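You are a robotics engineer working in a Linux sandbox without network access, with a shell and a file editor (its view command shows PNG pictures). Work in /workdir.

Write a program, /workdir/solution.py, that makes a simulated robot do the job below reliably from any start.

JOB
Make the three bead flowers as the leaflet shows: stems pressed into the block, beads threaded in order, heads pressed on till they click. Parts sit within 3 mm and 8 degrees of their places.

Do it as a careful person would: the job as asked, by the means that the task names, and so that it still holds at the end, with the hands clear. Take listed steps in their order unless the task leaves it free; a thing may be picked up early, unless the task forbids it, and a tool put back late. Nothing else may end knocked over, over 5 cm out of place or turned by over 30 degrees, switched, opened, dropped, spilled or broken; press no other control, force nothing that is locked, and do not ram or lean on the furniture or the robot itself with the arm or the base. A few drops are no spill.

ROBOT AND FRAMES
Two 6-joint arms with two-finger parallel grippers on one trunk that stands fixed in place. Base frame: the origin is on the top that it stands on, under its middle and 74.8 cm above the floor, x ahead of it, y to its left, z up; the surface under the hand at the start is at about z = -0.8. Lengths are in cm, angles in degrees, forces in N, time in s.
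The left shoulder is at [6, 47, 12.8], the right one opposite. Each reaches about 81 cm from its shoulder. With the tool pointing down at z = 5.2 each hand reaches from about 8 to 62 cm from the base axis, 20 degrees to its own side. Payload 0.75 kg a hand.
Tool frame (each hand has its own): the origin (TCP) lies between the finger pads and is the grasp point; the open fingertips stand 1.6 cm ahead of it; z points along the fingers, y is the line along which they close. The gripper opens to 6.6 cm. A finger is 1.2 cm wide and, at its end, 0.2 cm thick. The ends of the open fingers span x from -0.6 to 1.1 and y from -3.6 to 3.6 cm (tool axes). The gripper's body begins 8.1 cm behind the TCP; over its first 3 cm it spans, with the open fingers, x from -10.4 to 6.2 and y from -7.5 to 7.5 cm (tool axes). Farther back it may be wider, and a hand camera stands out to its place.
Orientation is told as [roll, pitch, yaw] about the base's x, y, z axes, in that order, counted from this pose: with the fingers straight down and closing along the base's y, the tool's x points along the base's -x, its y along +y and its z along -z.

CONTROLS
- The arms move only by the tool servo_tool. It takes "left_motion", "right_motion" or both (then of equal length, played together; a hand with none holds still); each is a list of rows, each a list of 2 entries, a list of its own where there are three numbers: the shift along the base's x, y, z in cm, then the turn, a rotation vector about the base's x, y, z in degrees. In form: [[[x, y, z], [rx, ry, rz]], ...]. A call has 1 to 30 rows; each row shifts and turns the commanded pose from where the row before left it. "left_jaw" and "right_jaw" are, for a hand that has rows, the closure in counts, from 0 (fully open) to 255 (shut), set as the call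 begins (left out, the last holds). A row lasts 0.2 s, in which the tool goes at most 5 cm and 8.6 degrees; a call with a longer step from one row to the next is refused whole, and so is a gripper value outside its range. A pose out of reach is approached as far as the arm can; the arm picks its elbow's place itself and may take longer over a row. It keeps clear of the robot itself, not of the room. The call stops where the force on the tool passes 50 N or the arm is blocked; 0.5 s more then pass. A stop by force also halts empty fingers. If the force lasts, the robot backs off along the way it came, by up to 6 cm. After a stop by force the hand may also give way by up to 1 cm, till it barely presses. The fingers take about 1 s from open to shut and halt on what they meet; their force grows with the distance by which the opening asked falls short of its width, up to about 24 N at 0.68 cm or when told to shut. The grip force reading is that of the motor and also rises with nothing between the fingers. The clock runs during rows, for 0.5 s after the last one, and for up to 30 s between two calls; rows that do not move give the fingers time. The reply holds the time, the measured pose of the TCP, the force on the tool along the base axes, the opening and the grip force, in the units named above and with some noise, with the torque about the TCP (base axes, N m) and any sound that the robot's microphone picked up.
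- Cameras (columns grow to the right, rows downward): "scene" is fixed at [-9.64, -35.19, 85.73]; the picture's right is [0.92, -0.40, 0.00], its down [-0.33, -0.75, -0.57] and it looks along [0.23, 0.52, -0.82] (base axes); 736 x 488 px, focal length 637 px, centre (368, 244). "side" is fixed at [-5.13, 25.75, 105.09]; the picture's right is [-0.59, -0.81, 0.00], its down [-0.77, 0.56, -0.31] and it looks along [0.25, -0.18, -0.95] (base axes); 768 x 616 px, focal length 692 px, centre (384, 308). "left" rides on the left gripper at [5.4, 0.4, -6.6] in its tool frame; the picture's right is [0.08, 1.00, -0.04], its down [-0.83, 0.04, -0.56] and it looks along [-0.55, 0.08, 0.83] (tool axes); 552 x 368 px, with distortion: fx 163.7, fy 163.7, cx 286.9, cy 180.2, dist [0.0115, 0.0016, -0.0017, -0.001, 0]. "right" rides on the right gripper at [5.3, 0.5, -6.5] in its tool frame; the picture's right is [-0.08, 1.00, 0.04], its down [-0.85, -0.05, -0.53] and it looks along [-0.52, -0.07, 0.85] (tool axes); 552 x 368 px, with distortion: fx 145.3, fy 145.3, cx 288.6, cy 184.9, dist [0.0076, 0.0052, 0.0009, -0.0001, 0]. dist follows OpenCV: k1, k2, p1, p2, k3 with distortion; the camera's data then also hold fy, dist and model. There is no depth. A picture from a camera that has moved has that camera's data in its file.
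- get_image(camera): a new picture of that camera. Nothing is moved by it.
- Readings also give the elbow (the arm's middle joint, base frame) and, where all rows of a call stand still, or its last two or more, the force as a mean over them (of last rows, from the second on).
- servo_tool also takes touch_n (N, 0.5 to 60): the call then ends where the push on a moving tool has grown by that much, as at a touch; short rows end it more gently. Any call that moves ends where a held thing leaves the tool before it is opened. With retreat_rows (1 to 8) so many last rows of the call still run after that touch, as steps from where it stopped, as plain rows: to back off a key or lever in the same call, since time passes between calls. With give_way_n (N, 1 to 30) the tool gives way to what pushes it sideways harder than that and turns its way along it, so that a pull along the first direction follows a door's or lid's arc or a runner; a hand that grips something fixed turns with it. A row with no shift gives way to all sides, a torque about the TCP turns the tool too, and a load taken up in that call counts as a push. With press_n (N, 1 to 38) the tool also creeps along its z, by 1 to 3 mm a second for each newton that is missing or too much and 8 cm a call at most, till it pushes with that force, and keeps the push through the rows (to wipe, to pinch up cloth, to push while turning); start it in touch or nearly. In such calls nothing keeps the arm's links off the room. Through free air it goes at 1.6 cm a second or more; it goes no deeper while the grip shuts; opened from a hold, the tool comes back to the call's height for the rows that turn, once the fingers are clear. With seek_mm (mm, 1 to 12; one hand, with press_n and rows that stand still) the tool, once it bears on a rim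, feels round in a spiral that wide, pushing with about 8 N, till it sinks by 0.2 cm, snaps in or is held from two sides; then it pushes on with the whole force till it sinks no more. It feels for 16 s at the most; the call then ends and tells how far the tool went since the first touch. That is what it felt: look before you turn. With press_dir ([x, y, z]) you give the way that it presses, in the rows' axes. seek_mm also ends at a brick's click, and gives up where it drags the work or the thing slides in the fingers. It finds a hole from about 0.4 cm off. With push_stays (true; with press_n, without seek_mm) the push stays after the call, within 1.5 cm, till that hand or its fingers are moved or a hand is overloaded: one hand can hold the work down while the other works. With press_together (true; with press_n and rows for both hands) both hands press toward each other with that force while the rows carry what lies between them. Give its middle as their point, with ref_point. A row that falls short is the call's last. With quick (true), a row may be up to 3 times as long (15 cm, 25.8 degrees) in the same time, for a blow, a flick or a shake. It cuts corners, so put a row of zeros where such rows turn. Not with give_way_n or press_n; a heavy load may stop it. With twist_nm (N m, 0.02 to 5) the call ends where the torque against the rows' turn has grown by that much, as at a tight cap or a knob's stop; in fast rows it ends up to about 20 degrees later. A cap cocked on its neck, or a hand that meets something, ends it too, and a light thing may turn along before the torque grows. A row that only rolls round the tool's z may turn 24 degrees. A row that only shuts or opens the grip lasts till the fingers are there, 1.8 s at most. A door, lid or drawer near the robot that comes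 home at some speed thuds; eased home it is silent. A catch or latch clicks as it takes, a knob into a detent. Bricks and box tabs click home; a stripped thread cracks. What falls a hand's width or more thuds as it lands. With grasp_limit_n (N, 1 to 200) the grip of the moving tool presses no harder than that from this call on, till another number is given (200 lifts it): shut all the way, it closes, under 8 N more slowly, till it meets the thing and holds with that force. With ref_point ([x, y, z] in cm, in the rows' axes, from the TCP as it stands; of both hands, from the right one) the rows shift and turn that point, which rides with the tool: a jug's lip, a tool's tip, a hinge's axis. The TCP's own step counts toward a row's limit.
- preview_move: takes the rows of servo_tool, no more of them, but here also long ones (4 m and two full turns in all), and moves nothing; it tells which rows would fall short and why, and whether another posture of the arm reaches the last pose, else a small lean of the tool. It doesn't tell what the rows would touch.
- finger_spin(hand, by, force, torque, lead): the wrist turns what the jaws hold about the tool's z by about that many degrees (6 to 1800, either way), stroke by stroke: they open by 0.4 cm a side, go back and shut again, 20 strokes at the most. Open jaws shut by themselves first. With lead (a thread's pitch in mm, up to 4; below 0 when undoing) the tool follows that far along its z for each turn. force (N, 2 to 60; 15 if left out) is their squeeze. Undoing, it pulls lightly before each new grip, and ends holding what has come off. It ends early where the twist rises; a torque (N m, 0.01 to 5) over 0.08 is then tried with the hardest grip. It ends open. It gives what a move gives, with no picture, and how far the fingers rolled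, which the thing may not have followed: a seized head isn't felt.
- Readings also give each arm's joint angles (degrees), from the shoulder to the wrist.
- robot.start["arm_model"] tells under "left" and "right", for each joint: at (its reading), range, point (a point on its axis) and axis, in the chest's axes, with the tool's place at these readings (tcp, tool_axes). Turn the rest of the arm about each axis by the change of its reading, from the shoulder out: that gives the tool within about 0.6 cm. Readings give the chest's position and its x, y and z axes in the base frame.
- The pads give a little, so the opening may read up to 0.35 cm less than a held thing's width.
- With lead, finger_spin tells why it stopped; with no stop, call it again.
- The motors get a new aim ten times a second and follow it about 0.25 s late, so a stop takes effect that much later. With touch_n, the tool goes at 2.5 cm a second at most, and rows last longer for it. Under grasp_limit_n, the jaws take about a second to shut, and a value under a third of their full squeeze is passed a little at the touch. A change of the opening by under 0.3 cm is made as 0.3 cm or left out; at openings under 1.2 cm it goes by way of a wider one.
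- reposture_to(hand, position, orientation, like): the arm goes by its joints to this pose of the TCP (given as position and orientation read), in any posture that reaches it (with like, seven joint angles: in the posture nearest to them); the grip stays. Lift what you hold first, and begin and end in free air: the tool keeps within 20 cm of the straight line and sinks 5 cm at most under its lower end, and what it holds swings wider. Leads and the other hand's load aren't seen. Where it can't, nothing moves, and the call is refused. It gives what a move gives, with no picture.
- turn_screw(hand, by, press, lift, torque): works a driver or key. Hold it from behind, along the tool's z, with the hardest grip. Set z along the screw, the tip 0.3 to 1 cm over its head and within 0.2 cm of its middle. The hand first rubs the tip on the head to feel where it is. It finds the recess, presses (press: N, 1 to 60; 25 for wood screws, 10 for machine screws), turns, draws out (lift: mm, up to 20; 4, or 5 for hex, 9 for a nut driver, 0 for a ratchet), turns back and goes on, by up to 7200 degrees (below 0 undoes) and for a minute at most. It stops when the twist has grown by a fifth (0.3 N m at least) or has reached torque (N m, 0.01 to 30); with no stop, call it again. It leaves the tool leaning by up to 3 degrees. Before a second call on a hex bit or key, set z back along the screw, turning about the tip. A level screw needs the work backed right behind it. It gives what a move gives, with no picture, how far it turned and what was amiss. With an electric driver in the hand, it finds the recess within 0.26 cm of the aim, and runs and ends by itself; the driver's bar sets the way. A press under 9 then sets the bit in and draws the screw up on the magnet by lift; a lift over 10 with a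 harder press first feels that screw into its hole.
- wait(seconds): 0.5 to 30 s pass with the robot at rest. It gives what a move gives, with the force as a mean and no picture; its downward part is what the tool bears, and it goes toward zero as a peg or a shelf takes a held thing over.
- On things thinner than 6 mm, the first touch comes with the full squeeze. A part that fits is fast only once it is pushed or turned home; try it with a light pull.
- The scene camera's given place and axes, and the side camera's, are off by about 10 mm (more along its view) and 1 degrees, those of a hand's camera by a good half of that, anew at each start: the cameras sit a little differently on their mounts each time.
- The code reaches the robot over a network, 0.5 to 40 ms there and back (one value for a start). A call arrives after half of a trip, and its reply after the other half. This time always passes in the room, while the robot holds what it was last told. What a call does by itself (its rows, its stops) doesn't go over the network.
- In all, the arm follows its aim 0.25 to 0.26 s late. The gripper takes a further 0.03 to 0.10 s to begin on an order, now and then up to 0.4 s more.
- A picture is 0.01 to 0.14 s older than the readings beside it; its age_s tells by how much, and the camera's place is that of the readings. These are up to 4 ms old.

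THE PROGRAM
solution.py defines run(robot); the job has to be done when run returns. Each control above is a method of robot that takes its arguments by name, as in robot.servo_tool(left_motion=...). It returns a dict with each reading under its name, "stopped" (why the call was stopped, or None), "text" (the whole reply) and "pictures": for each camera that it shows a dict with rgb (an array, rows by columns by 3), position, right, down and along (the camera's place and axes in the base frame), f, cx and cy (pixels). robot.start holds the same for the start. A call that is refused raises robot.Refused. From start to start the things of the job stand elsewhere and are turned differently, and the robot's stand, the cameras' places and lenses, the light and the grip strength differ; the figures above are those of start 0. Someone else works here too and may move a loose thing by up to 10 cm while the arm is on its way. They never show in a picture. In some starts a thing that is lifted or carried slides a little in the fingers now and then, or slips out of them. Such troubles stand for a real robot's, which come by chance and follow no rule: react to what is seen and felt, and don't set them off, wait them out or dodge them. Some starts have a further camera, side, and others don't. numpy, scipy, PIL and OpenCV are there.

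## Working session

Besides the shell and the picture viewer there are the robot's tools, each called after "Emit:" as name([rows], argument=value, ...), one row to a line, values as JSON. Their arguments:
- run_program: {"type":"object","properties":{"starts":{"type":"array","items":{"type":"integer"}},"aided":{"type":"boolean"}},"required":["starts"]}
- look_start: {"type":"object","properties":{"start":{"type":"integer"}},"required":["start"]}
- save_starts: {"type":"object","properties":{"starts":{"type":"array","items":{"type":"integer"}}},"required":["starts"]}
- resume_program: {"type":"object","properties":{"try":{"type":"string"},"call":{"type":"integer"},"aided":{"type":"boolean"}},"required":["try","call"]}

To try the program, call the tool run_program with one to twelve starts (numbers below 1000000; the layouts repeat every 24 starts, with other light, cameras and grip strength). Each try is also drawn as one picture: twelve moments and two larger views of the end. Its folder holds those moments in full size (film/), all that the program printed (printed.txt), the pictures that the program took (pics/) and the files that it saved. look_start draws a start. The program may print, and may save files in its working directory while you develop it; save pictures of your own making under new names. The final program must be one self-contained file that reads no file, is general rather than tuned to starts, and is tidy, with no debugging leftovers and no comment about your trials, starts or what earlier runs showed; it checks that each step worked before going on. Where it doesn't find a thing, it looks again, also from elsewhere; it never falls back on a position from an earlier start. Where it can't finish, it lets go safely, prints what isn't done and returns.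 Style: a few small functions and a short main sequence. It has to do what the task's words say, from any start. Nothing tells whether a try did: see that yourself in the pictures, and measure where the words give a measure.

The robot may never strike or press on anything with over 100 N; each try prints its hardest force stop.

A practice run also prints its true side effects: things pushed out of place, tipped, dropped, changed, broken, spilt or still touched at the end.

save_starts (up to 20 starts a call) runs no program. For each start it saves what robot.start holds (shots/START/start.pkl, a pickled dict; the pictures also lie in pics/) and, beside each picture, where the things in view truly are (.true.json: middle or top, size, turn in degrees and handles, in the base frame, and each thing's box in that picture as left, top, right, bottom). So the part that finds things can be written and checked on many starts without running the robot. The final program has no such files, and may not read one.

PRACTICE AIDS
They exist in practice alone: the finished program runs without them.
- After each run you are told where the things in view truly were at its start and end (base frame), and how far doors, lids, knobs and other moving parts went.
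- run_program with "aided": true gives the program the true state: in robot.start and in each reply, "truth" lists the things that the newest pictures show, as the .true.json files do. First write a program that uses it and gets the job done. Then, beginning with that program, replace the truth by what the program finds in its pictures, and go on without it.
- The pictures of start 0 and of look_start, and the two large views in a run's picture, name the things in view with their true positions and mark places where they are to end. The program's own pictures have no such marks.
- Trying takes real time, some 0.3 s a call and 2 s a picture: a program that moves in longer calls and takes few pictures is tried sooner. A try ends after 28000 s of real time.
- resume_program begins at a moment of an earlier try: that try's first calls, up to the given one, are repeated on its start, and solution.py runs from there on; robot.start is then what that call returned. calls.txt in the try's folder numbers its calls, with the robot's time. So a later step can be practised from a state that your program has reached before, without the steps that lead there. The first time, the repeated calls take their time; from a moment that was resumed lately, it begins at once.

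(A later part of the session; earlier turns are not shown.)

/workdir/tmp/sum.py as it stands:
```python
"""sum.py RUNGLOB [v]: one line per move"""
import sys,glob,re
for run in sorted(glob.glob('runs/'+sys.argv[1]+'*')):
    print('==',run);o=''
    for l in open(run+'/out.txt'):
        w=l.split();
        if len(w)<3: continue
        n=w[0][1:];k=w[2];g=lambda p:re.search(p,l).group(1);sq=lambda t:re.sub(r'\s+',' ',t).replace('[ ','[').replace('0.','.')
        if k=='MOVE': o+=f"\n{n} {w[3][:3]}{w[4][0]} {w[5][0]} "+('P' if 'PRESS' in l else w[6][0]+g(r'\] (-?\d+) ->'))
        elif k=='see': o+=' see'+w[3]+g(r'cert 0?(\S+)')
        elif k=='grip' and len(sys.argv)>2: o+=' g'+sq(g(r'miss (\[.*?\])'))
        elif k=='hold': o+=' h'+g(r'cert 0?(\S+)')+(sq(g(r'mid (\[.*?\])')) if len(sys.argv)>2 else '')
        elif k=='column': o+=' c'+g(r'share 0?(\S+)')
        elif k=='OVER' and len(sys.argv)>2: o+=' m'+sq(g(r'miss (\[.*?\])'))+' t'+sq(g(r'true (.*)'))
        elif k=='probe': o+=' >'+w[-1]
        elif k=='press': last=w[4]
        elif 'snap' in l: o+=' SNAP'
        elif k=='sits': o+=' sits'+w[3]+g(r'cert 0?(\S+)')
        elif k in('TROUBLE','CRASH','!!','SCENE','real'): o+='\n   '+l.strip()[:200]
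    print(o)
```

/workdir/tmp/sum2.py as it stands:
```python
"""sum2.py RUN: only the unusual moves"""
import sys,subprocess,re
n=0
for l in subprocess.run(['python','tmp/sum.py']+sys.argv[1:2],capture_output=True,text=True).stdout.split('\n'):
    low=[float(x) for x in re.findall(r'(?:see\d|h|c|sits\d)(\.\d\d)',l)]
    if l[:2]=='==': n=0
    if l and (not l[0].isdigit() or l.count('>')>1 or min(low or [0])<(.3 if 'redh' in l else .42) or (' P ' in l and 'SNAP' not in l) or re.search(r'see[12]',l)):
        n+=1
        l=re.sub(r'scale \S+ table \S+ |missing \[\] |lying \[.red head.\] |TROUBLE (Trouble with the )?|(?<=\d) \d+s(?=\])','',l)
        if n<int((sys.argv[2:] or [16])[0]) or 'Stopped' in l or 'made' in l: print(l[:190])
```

Emit:
run_program(starts=[90,91,92,93,94,95,108,109,111])

```text
start 90: the program ran to its end; ended at 1176 s after 1298 calls; force stops 0; side effects: none; picture: runs/030_start90/film.png
truly, at the start (base frame, cm): flower block middle [27.7, 14.8, 1.2], turned -92.0 degrees; round bead middle [34.9, 9.4, 0.6], turned -101.0 degrees; disc bead middle [29.4, -5.7, 0.1], turned 49.0 degrees; round bead middle [27.4, 39.3, 0.6], turned -88.0 degrees; cube bead middle [24.7, 33.3, 0.6], turned 142.0 degrees; round bead middle [41.5, 9.5, 0.6], turned 42.0 degrees; barrel bead middle [37.9, 17.7, 0.9], turned 95.0 degrees; disc bead middle [11.9, -11.2, 0.1], turned 156.0 degrees; round bead middle [11.7, 21.3, 0.6], turned -98.0 degrees; barrel bead middle [35.4, -1.4, 0.9], turned -42.0 degrees; round bead middle [20.4, 29.4, 0.6], turned -62.0 degrees; cube bead middle [34.4, 34.5, 0.6], turned 120.0 degrees; round bead middle [40.2, 5.1, 0.6], turned 52.0 degrees; short stem middle [37.1, 49.4, 5.0], turned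 4.0 degrees; forget-me-not head middle [12.6, 2.7, 1.1], turned 50.0 degrees; long stem middle [49.5, 45.1, 7.5], turned -109.0 degrees
truly, at the end (base frame, cm): flower block middle [27.5, 14.8, 1.2], turned -92.0 degrees; round bead middle [27.1, 7.3, 11.3], turned -104.0 degrees; disc bead middle [27.8, 22.3, 5.8], turned 75.0 degrees; round bead middle [27.2, 7.3, 6.9], turned 180.0 degrees; cube bead middle [27.1, 7.2, 9.1], turned 126.0 degrees; round bead middle [27.8, 22.4, 4.1], turned 75.0 degrees; barrel bead middle [27.4, 14.8, 8.7], turned 102.0 degrees; disc bead middle [27.5, 14.8, 10.8], turned -160.0 degrees; round bead middle [27.5, 14.8, 12.6], turned -80.0 degrees; barrel bead middle [27.2, 7.3, 4.3], turned -31.0 degrees; round bead middle [27.9, 22.4, 7.6], turned -112.0 degrees; cube bead middle [27.5, 14.9, 4.0], turned 126.0 degrees; round bead middle [27.5, 14.8, 6.2], turned 36.0 degrees; short stem middle [27.8, 22.4, 5.5], turned -35.0 degrees; forget-me-not head middle [27.8, 22.4, 10.6], turned 37.0 degrees; long stem middle [27.5, 14.8, 8.0], turned -129.0 degrees

start 91: the program ran to its end; ended at 840 s after 877 calls; force stops 0; side effects: none; picture: runs/030_start91/film.png
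truly, at the start (base frame, cm): flower block middle [21.0, 21.1, 0.8], turned 177.0 degrees; round bead middle [23.3, -2.2, 0.2], turned 131.0 degrees; disc bead middle [46.1, 12.3, -0.3], turned 83.0 degrees; round bead middle [19.8, 4.3, 0.2], turned 152.0 degrees; cube bead middle [59.8, 31.8, 0.1], turned 81.0 degrees; round bead middle [42.6, 24.0, 0.2], turned -96.0 degrees; barrel bead middle [54.7, 44.8, 0.5], turned -117.0 degrees; disc bead middle [31.1, 43.3, -0.3], turned 61.0 degrees; round bead middle [36.0, -19.0, 0.2], turned 33.0 degrees; barrel bead middle [37.6, 11.4, 0.5], turned 79.0 degrees; round bead middle [67.3, 26.0, 0.2], turned 21.0 degrees; cube bead middle [30.6, -2.0, 0.1], turned 66.0 degrees; round bead middle [40.6, 0.6, 0.2], turned 97.0 degrees; short stem middle [39.7, 34.7, 4.6], turned -180.0 degrees; forget-me-not head middle [45.7, 3.6, 0.6], turned 144.0 degrees; long stem middle [52.4, 31.1, 7.1], turned -105.0 degrees
truly, at the end (base frame, cm): flower block middle [21.1, 21.1, 0.8], turned 177.0 degrees; round bead middle [13.5, 21.5, 10.9], turned 147.0 degrees; disc bead middle [28.6, 20.8, 5.4], turned 105.0 degrees; round bead middle [28.7, 20.7, 7.2], turned 132.0 degrees; cube bead middle [13.5, 21.5, 8.7], turned -84.0 degrees; round bead middle [21.0, 21.1, 5.8], turned -110.0 degrees; barrel bead middle [21.1, 21.1, 8.3], turned -146.0 degrees; disc bead middle [21.0, 21.1, 10.4], turned 16.0 degrees; round bead middle [21.0, 21.2, 12.2], turned 104.0 degrees; barrel bead middle [13.5, 21.5, 3.9], turned 32.0 degrees; round bead middle [13.5, 21.6, 6.4], turned 111.0 degrees; cube bead middle [21.0, 21.2, 3.6], turned 41.0 degrees; round bead middle [28.6, 20.8, 3.6], turned 57.0 degrees; short stem middle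 [28.6, 20.7, 5.0], turned 140.0 degrees; forget-me-not head middle [28.6, 20.7, 10.2], turned 175.0 degrees; long stem middle [21.1, 21.1, 7.5], turned -147.0 degrees

start 92: the program ran to its end; ended at 920 s after 940 calls; force stops 0; side effects: none; picture: runs/030_start92/film.png
truly, at the start (base frame, cm): flower block middle [37.1, 8.3, 1.1], turned -89.0 degrees; round bead middle [30.1, 48.0, 0.5], turned 63.0 degrees; disc bead middle [44.2, 26.4, 0.0], turned 15.0 degrees; round bead middle [10.3, 33.3, 0.5], turned -152.0 degrees; cube bead middle [15.9, 7.1, 0.4], turned -42.0 degrees; round bead middle [34.3, 25.0, 0.5], turned 177.0 degrees; barrel bead middle [8.5, -2.1, 0.8], turned 155.0 degrees; disc bead middle [31.9, 40.8, 0.0], turned -179.0 degrees; round bead middle [46.8, 8.3, 0.5], turned -66.0 degrees; barrel bead middle [38.7, 26.8, 0.8], turned -3.0 degrees; round bead middle [44.7, -12.0, 0.5], turned 59.0 degrees; cube bead middle [27.9, 11.4, 0.4], turned -150.0 degrees; round bead middle [21.0, 3.0, 0.5], turned -72.0 degrees; short stem middle [45.1, 34.8, 4.7], turned 42.0 degrees; forget-me-not head middle [50.9, 16.7, 0.9], turned 178.0 degrees; long stem middle [51.4, 34.3, 7.0], turned -94.0 degrees
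truly, at the end (base frame, cm): flower block middle [36.9, 8.2, 1.1], turned -90.0 degrees; round bead middle [36.9, 15.4, 3.8], turned 40.0 degrees; disc bead middle [36.9, 15.4, 5.4], turned 13.0 degrees; round bead middle [36.9, 15.4, 7.1], turned -66.0 degrees; cube bead middle [37.0, 1.0, 8.5], turned -48.0 degrees; round bead middle [36.9, 8.3, 5.8], turned 163.0 degrees; barrel bead middle [37.0, 8.2, 8.2], turned -78.0 degrees; disc bead middle [37.0, 8.2, 10.2], turned 144.0 degrees; round bead middle [36.9, 8.2, 11.8], turned -69.0 degrees; barrel bead middle [37.0, 1.0, 4.0], turned -67.0 degrees; round bead middle [37.0, 1.0, 6.4], turned 87.0 degrees; cube bead middle [36.9, 8.1, 3.7], turned -135.0 degrees; round bead middle [37.0, 1.0, 10.6], turned -48.0 degrees; short stem middle [36.9, 15.4, 5.1], turned 29.0 degrees; forget-me-not head middle [36.9, 15.4, 10.0], turned 48.0 degrees; long stem middle [36.9, 8.2, 7.5], turned -111.0 degrees

start 93: the program ran to its end; ended at 924 s after 976 calls; force stops 0; side effects: none; picture: runs/030_start93/film.png
truly, at the start (base frame, cm): flower block middle [37.5, 19.9, 1.0], turned -88.0 degrees; round bead middle [31.0, 33.3, 0.4], turned -102.0 degrees; disc bead middle [46.0, 5.1, 0.0], turned 102.0 degrees; round bead middle [15.8, 21.7, 0.4], turned 76.0 degrees; cube bead middle [15.5, 3.4, 0.4], turned 108.0 degrees; round bead middle [27.9, 10.7, 0.4], turned 115.0 degrees; barrel bead middle [28.2, 25.8, 0.7], turned -166.0 degrees; disc bead middle [17.3, 26.7, 0.0], turned 46.0 degrees; round bead middle [20.8, 38.7, 0.4], turned -118.0 degrees; barrel bead middle [25.2, 14.5, 0.7], turned -62.0 degrees; round bead middle [12.3, 25.1, 0.4], turned -166.0 degrees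; cube bead middle [37.9, -2.2, 0.4], turned -56.0 degrees; round bead middle [45.7, 28.1, 0.4], turned -112.0 degrees; short stem middle [43.9, 46.9, 4.6], turned 31.0 degrees; forget-me-not head middle [33.4, 46.6, 0.8], turned 67.0 degrees; long stem middle [56.0, 43.9, 6.9], turned -104.0 degrees
truly, at the end (base frame, cm): flower block middle [37.2, 20.2, 1.0], turned -89.0 degrees; round bead middle [37.2, 20.2, 5.7], turned -130.0 degrees; disc bead middle [37.1, 27.3, 5.4], turned 126.0 degrees; round bead middle [37.1, 27.4, 7.0], turned 120.0 degrees; cube bead middle [37.2, 13.0, 8.4], turned 122.0 degrees; round bead middle [37.2, 13.1, 10.5], turned -170.0 degrees; barrel bead middle [37.2, 20.2, 8.1], turned 122.0 degrees; disc bead middle [37.2, 20.3, 10.1], turned 68.0 degrees; round bead middle [37.2, 20.3, 11.7], turned 178.0 degrees; barrel bead middle [37.3, 13.1, 3.9], turned -56.0 degrees; round bead middle [37.2, 13.1, 6.3], turned -87.0 degrees; cube bead middle [37.1, 20.2, 3.6], turned -40.0 degrees; round bead middle [37.1, 27.3, 3.7], turned -152.0 degrees; short stem middle [37.1, 27.4, 5.0], turned -9.0 degrees; forget-me-not head middle [37.1, 27.4, 9.9], turned -6.0 degrees; long stem middle [37.2, 20.2, 7.4], turned -146.0 degrees

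start 94: the program ran to its end; ended at 1072 s after 1035 calls; force stops 0; side effects: none; picture: runs/030_start94/film.png
truly, at the start (base frame, cm): flower block middle [28.3, 26.2, 1.6], turned -85.0 degrees; round bead middle [10.7, 32.8, 1.0], turned -6.0 degrees; disc bead middle [6.7, 24.1, 0.6], turned -140.0 degrees; round bead middle [31.7, -0.1, 1.0], turned 7.0 degrees; cube bead middle [17.4, 1.0, 1.0], turned -65.0 degrees; round bead middle [12.3, 18.2, 1.0], turned 89.0 degrees; barrel bead middle [18.1, 8.2, 1.3], turned 154.0 degrees; disc bead middle [29.5, 42.9, 0.6], turned -101.0 degrees; round bead middle [29.2, 11.7, 1.0], turned -53.0 degrees; barrel bead middle [4.6, 30.8, 1.3], turned -178.0 degrees; round bead middle [37.0, 28.3, 1.0], turned -74.0 degrees; cube bead middle [15.7, 29.4, 1.0], turned -140.0 degrees; round bead middle [15.8, 37.3, 1.0], turned 30.0 degrees; short stem middle [22.7, 62.0, 5.0], turned 100.0 degrees; forget-me-not head middle [25.8, 49.0, 1.4], turned -114.0 degrees; long stem middle [34.3, 61.1, 7.3], turned -94.0 degrees
truly, at the end (base frame, cm): flower block middle [28.1, 26.2, 1.6], turned -85.0 degrees; round bead middle [28.0, 26.2, 6.1], turned 33.0 degrees; disc bead middle [28.0, 26.2, 10.3], turned -102.0 degrees; round bead middle [28.7, 19.4, 6.7], turned 9.0 degrees; cube bead middle [28.6, 19.3, 8.7], turned -53.0 degrees; round bead middle [27.5, 33.1, 4.2], turned 142.0 degrees; barrel bead middle [28.0, 26.2, 8.4], turned -160.0 degrees; disc bead middle [27.5, 33.1, 5.8], turned -70.0 degrees; round bead middle [28.1, 26.2, 11.9], turned 30.0 degrees; barrel bead middle [28.6, 19.3, 4.4], turned -116.0 degrees; round bead middle [27.5, 33.1, 7.4], turned -70.0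 degrees; cube bead middle [28.1, 26.2, 4.1], turned -123.0 degrees; round bead middle [28.7, 19.3, 10.7], turned 27.0 degrees; short stem middle [27.5, 33.1, 5.4], turned 101.0 degrees; forget-me-not head middle [27.5, 33.1, 10.2], turned 180.0 degrees; long stem middle [28.1, 26.2, 7.7], turned -177.0 degrees

start 95: the program ran to its end; ended at 1196 s after 1129 calls; force stops 0; side effects: none; picture: runs/030_start95/film.png
truly, at the start (base frame, cm): flower block middle [38.4, 15.2, 1.4], turned -99.0 degrees; round bead middle [28.8, 13.5, 0.8], turned -58.0 degrees; disc bead middle [35.7, 31.7, 0.4], turned 141.0 degrees; round bead middle [19.0, 6.9, 0.8], turned -92.0 degrees; cube bead middle [14.9, 9.5, 0.8], turned -4.0 degrees; round bead middle [29.0, 7.8, 0.8], turned -141.0 degrees; barrel bead middle [56.6, 44.3, 1.1], turned -4.0 degrees; disc bead middle [59.6, 32.3, 0.4], turned 155.0 degrees; round bead middle [25.6, 45.4, 0.8], turned -11.0 degrees; barrel bead middle [30.4, 21.0, 1.1], turned -87.0 degrees; round bead middle [23.5, 36.2, 0.8], turned 114.0 degrees; cube bead middle [28.7, -7.1, 0.8], turned 146.0 degrees; round bead middle [46.6, -15.0, 0.8], turned -51.0 degrees; short stem middle [45.6, 49.6, 4.9], turned 153.0 degrees; forget-me-not head middle [42.5, -6.1, 1.2], turned 127.0 degrees; long stem middle [50.7, 46.9, 7.1], turned -117.0 degrees
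truly, at the end (base frame, cm): flower block middle [38.4, 15.2, 1.4], turned -99.0 degrees; round bead middle [38.3, 15.2, 6.0], turned 18.0 degrees; disc bead middle [39.4, 22.0, 5.6], turned 119.0 degrees; round bead middle [39.5, 22.1, 7.2], turned -89.0 degrees; cube bead middle [37.3, 8.2, 8.6], turned 32.0 degrees; round bead middle [39.5, 22.0, 4.0], turned -163.0 degrees; barrel bead middle [38.4, 15.1, 8.3], turned -37.0 degrees; disc bead middle [38.5, 15.1, 10.2], turned 98.0 degrees; round bead middle [38.3, 15.1, 11.8], turned -97.0 degrees; barrel bead middle [37.4, 8.4, 4.2], turned -21.0 degrees; round bead middle [37.3, 8.3, 6.6], turned 108.0 degrees; cube bead middle [38.4, 15.2, 4.0], turned 144.0 degrees; round bead middle [37.4, 8.4, 10.6], turned 37.0 degrees; forget-me-not head middle [39.5, 22.0, 10.1], turned 154.0 degrees; long stem middle [38.4, 15.2, 7.6], turned -154.0 degrees; tulip head middle [59.2, 55.8, 1.3], turned -4.0 degrees

start 108: the program ran to its end; ended at 1118 s after 1170 calls; force stops 0; side effects: none; picture: runs/030_start108/film.png
truly, at the start (base frame, cm): flower block middle [29.4, 23.2, 0.8], turned -97.0 degrees; round bead middle [32.6, 3.7, 0.2], turned 27.0 degrees; disc bead middle [38.0, 1.7, -0.3], turned 87.0 degrees; round bead middle [15.8, 0.5, 0.2], turned 30.0 degrees; cube bead middle [15.4, 10.4, 0.2], turned 0.0 degrees; round bead middle [24.9, 39.1, 0.2], turned 148.0 degrees; barrel bead middle [42.8, 21.9, 0.5], turned 86.0 degrees; disc bead middle [37.2, 37.3, -0.3], turned -170.0 degrees; round bead middle [45.1, 4.5, 0.2], turned 119.0 degrees; barrel bead middle [40.1, 19.2, 0.5], turned 46.0 degrees; round bead middle [31.4, 40.8, 0.2], turned 109.0 degrees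; cube bead middle [28.3, 56.0, 0.2], turned -60.0 degrees; round bead middle [15.9, 24.5, 0.2], turned -17.0 degrees; short stem middle [41.7, 53.8, 4.5], turned 163.0 degrees; forget-me-not head middle [49.4, -7.1, 0.6], turned -40.0 degrees; long stem middle [53.4, 58.2, 7.0], turned -69.0 degrees
truly, at the end (base frame, cm): flower block middle [29.3, 23.2, 0.8], turned -97.0 degrees; round bead middle [29.3, 23.2, 5.7], turned 48.0 degrees; disc bead middle [29.3, 23.1, 10.2], turned 108.0 degrees; round bead middle [28.3, 15.8, 6.4], turned 55.0 degrees; cube bead middle [28.3, 15.8, 8.5], turned 30.0 degrees; round bead middle [28.3, 15.9, 10.7], turned 103.0 degrees; barrel bead middle [29.3, 23.2, 8.2], turned 50.0 degrees; disc bead middle [30.2, 30.5, 5.3], turned 104.0 degrees; round bead middle [29.3, 23.2, 12.0], turned 139.0 degrees; barrel bead middle [28.4, 15.8, 3.9], turned -15.0 degrees; round bead middle [30.2, 30.5, 7.1], turned 93.0 degrees; cube bead middle [29.3, 23.1, 3.6], turned -133.0 degrees; round bead middle [30.2, 30.6, 3.6], turned -15.0 degrees; forget-me-not head middle [30.2, 30.6, 10.1], turned -9.0 degrees; long stem middle [29.3, 23.2, 7.4], turned -103.0 degrees; tulip head middle [29.3, 23.2, 15.8], turned -96.0 degrees

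start 109: the program ran to its end; ended at 820 s after 871 calls; force stops 0; side effects: none; picture: runs/030_start109/film.png
truly, at the start (base frame, cm): flower block middle [21.4, 24.1, 0.6], turned 174.0 degrees; round bead middle [19.2, 42.9, 0.1], turned -39.0 degrees; disc bead middle [42.5, 15.6, -0.4], turned -68.0 degrees; round bead middle [36.9, 34.9, 0.1], turned 109.0 degrees; cube bead middle [14.8, -0.7, 0.0], turned 121.0 degrees; round bead middle [21.2, 9.1, 0.1], turned 67.0 degrees; barrel bead middle [28.5, 9.5, 0.3], turned -89.0 degrees; disc bead middle [19.2, 35.5, -0.4], turned 165.0 degrees; round bead middle [20.7, 5.2, 0.1], turned 19.0 degrees; barrel bead middle [22.9, 52.6, 0.3], turned 165.0 degrees; round bead middle [24.2, 40.6, 0.1], turned 57.0 degrees; cube bead middle [23.0, -6.0, 0.0], turned 49.0 degrees; round bead middle [35.5, 5.6, 0.1], turned -65.0 degrees; short stem middle [40.0, 49.2, 4.1], turned -99.0 degrees; forget-me-not head middle [27.7, 32.2, 0.5], turned -92.0 degrees; long stem middle [45.4, 50.9, 6.4], turned -72.0 degrees
truly, at the end (base frame, cm): flower block middle [21.3, 24.2, 0.6], turned 174.0 degrees; round bead middle [14.4, 24.8, 9.8], turned -95.0 degrees; disc bead middle [28.2, 23.5, 4.8], turned 32.0 degrees; round bead middle [28.2, 23.5, 6.4], turned 112.0 degrees; cube bead middle [21.3, 24.2, 3.2], turned 128.0 degrees; round bead middle [28.2, 23.5, 3.2], turned 112.0 degrees; barrel bead middle [21.3, 24.2, 7.5], turned -94.0 degrees; disc bead middle [21.3, 24.2, 9.4], turned 94.0 degrees; round bead middle [21.3, 24.2, 11.0], turned 47.0 degrees; barrel bead middle [14.5, 24.8, 3.5], turned 105.0 degrees; round bead middle [14.5, 24.8, 5.8], turned -30.0 degrees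; cube bead middle [14.4, 24.8, 7.8], turned -47.0 degrees; round bead middle [21.3, 24.2, 5.2], turned -76.0 degrees; short stem middle [28.1, 23.5, 4.5], turned -140.0 degrees; forget-me-not head middle [28.1, 23.5, 9.2], turned 159.0 degrees; long stem middle [21.3, 24.2, 6.8], turned 167.0 degrees

start 111: the program ran to its end; ended at 924 s after 958 calls; force stops 0; side effects: none; picture: runs/030_start111/film.png
truly, at the start (base frame, cm): flower block middle [27.4, 7.5, 0.8], turned -114.0 degrees; round bead middle [34.6, -5.7, 0.3], turned -65.0 degrees; disc bead middle [25.2, 27.4, -0.2], turned -106.0 degrees; round bead middle [19.8, -14.2, 0.3], turned 25.0 degrees; cube bead middle [35.2, 23.9, 0.2], turned 4.0 degrees; round bead middle [41.6, -0.7, 0.3], turned 29.0 degrees; barrel bead middle [14.9, 29.0, 0.5], turned 90.0 degrees; disc bead middle [41.4, 13.3, -0.2], turned 76.0 degrees; round bead middle [43.8, 20.2, 0.3], turned -93.0 degrees; barrel bead middle [29.9, 40.9, 0.5], turned -24.0 degrees; round bead middle [17.2, 18.5, 0.3], turned -104.0 degrees; cube bead middle [36.0, 55.4, 0.2], turned 29.0 degrees; round bead middle [36.3, 4.3, 0.3], turned -37.0 degrees; short stem middle [44.4, 46.8, 4.4], turned 31.0 degrees; forget-me-not head middle [35.4, 31.5, 0.7], turned -50.0 degrees; long stem middle [55.1, 40.5, 6.8], turned -120.0 degrees
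truly, at the end (base frame, cm): flower block middle [27.2, 7.7, 0.8], turned -115.0 degrees; round bead middle [24.2, 1.4, 10.3], turned -43.0 degrees; disc bead middle [27.2, 7.7, 9.9], turned -140.0 degrees; round bead middle [24.1, 1.4, 6.2], turned 29.0 degrees; cube bead middle [27.2, 7.8, 3.5], turned 16.0 degrees; round bead middle [27.3, 7.8, 5.5], turned 14.0 degrees; barrel bead middle [27.2, 7.8, 7.9], turned 96.0 degrees; disc bead middle [30.2, 14.2, 5.2], turned 29.0 degrees; round bead middle [27.1, 7.8, 11.5], turned -112.0 degrees; barrel bead middle [24.2, 1.3, 3.8], turned -101.0 degrees; round bead middle [30.2, 14.2, 6.8], turned -93.0 degrees; cube bead middle [24.2, 1.3, 8.2], turned 13.0 degrees; round bead middle [30.2, 14.2, 3.5], turned -49.0 degrees; short stem middle [30.3, 14.2, 4.8], turned -22.0 degrees; forget-me-not head middle [30.3, 14.2, 9.7], turned -105.0 degrees; long stem middle [27.2, 7.7, 7.2], turned -157.0 degrees
```

```bash
cd /workdir && python tmp/sum2.py 030 10 | grep -v 'real time\|SCENE \[0, 0, 0\]'
```

```text
== runs/030_start108
105 oras l m0 see3.80 h.92 c.97 >-0.13/9 h.93 c.96 >-0.11/9 h.93 c.97 >-1.86/-1
195 gres l m0 see3.88 h.50 c.96 >-0.11/10 h.56 c.96 >-0.09/8 h.54 c.96 >-0.16/8 h.55 c.96 >-0.09/10 h.56 c.96 >-0.11/9 h.97 c.96 >-0.07/9 h.96 c.97 >-0.09/10 h.96 c.96 >-0.10/7 h.95 c.97 >-0
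   [355] green stem: the green stem does not go on
   [396] SCENE missing ['green stem'] [1, 0, 1]
396 gres l m0 h.95 c.97 >-0.12/10 h.97 c.96 >-0.05/10 h.93 c.96 >-1.89/0
   [1169] The three flowers are made.
== runs/030_start109
423 purb l m10 see3.72 h.78 c.76 >-0.40/7 h.79 c.77 >-1.54/0 sits3.79
482 greb l m-30 see3.87 h.39 c.67 >-1.61/-1 sits3.87
   [870] The three flowers are made.
== runs/030_start111
258 orab l m0 see3.68 h.84 c.93 >0.10/6 h.85 c.93 >0.21/8 h.86 c.93 >-1.63/0 sits3.83
415 pinb r m10 see3.07
   [423] pink bead: the pink bead is no longer where it was
   [468] SCENE [4, 1, 2]
597 purb l m0 see3.84 h.90 c.88 >-0.18/7 h.85 c.83 >-1.35/0 sits3.76
   [957] The three flowers are made.
== runs/030_start90
160 gres l m0 see3.87 h.92 c.67 >-0.03/6 h.89 c.66 >-0.00/6 h.91 c.66 >-0.05/9 h.90 c.65 >-0.07/6 h.90 c.66 >0.02/9 h.91 c.65 >-0.06/8 h.93 c.66 >-0.03/7 h.93 c.66 >0.02/6 h.92 c.64 >-0.01/6
   [318] green stem: the green stem does not go on
   [357] SCENE missing ['green stem'] [1, 0, 1]
357 gres l m0 h.92 c.75 >-0.04/6 h.94 c.76 >0.02/8 h.89 c.73 >0.05/6 h.94 c.76 >-0.03/9 h.92 c.81 >-0.04/7 h.95 c.73 >0.08/8 h.95 c.76 >0.00/9 h.96 c.78 >-0.01/6 h.96 c.77 >0.05/6
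   [501] green stem: the green stem does not go on
   [540] SCENE missing ['green stem'] [1, 0, 1]
540 gres l m1 h.94 c.92 >-0.15/8 h.96 c.87 >-0.06/8 h.91 c.93 >0.06/8 h.94 c.93 >-1.91/0
   [1297] The three flowers are made.
== runs/030_start91
380 pinb l m40 see2.67 h.95 c.84 >-1.59/-1 sits3.81
   [876] The three flowers are made.
== runs/030_start92
299 pinb l m-20 see3.80 h.77 c.83 >-1.15/8 h.63 c.85 >-1.39/3 sits3.90
748 bluh l m10 see3.00
   [756] blue head: the blue head is no longer where it was
   [800] SCENE [4, 6, 5]
   [939] The three flowers are made.
== runs/030_start93
46 yels l m0 see3.80 h.89 c.82 >-0.07/7 h.90 c.81 >-0.01/9 h.88 c.86 >-1.92/-0
133 oras l m0 see3.81 h.96 c.74 >-0.17/7 h.96 c.76 >-0.16/5 h.96 c.69 >-1.72/0
274 greb l m0 see3.03
   [282] green bead: the green bead is no longer where it was
   [324] SCENE [1, 1, 1]
   [975] The three flowers are made.
== runs/030_start94
   [759] white head: no way to get at the white head
   [805] SCENE [5, 6, 5]
   [805] white head: no way to get at the white head
   [850] SCENE [5, 6, 5]
   [850] white head: no way to get at the white head
   [895] SCENE [5, 6, 5]
   [895] white head: no way to get at the white head
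   [1034] Stopped: the white head could not be mounted. Not mounted: red head, white head.
== runs/030_start95
46 yels l m0 see3.77 h.93 c.66 >-0.25/7 h.94 c.67 >-0.15/11 h.83 c.67 >-0.25/6 h.86 c.66 >-1.90/1
855 bluh l P c.17
   [862] blue head: the block is no longer where it was
   [908] SCENE [5, 6, 5]
908 bluh l P c.21
   [916] blue head: the block is no longer where it was
   [962] SCENE [5, 6, 5]
   [1128] Stopped: the blue head could not be mounted. Not mounted: blue head, red head, white head.
```

```bash
cd /workdir && wc -l src/*.py
```

```text
  294 src/a_arm.py
  207 src/b_view.py
   79 src/c_cal.py
  131 src/d_parts.py
  129 src/e_survey.py
  225 src/f_scene.py
  244 src/g_plan.py
  171 src/h_act.py
  132 src/i_main.py
 1612 total
```

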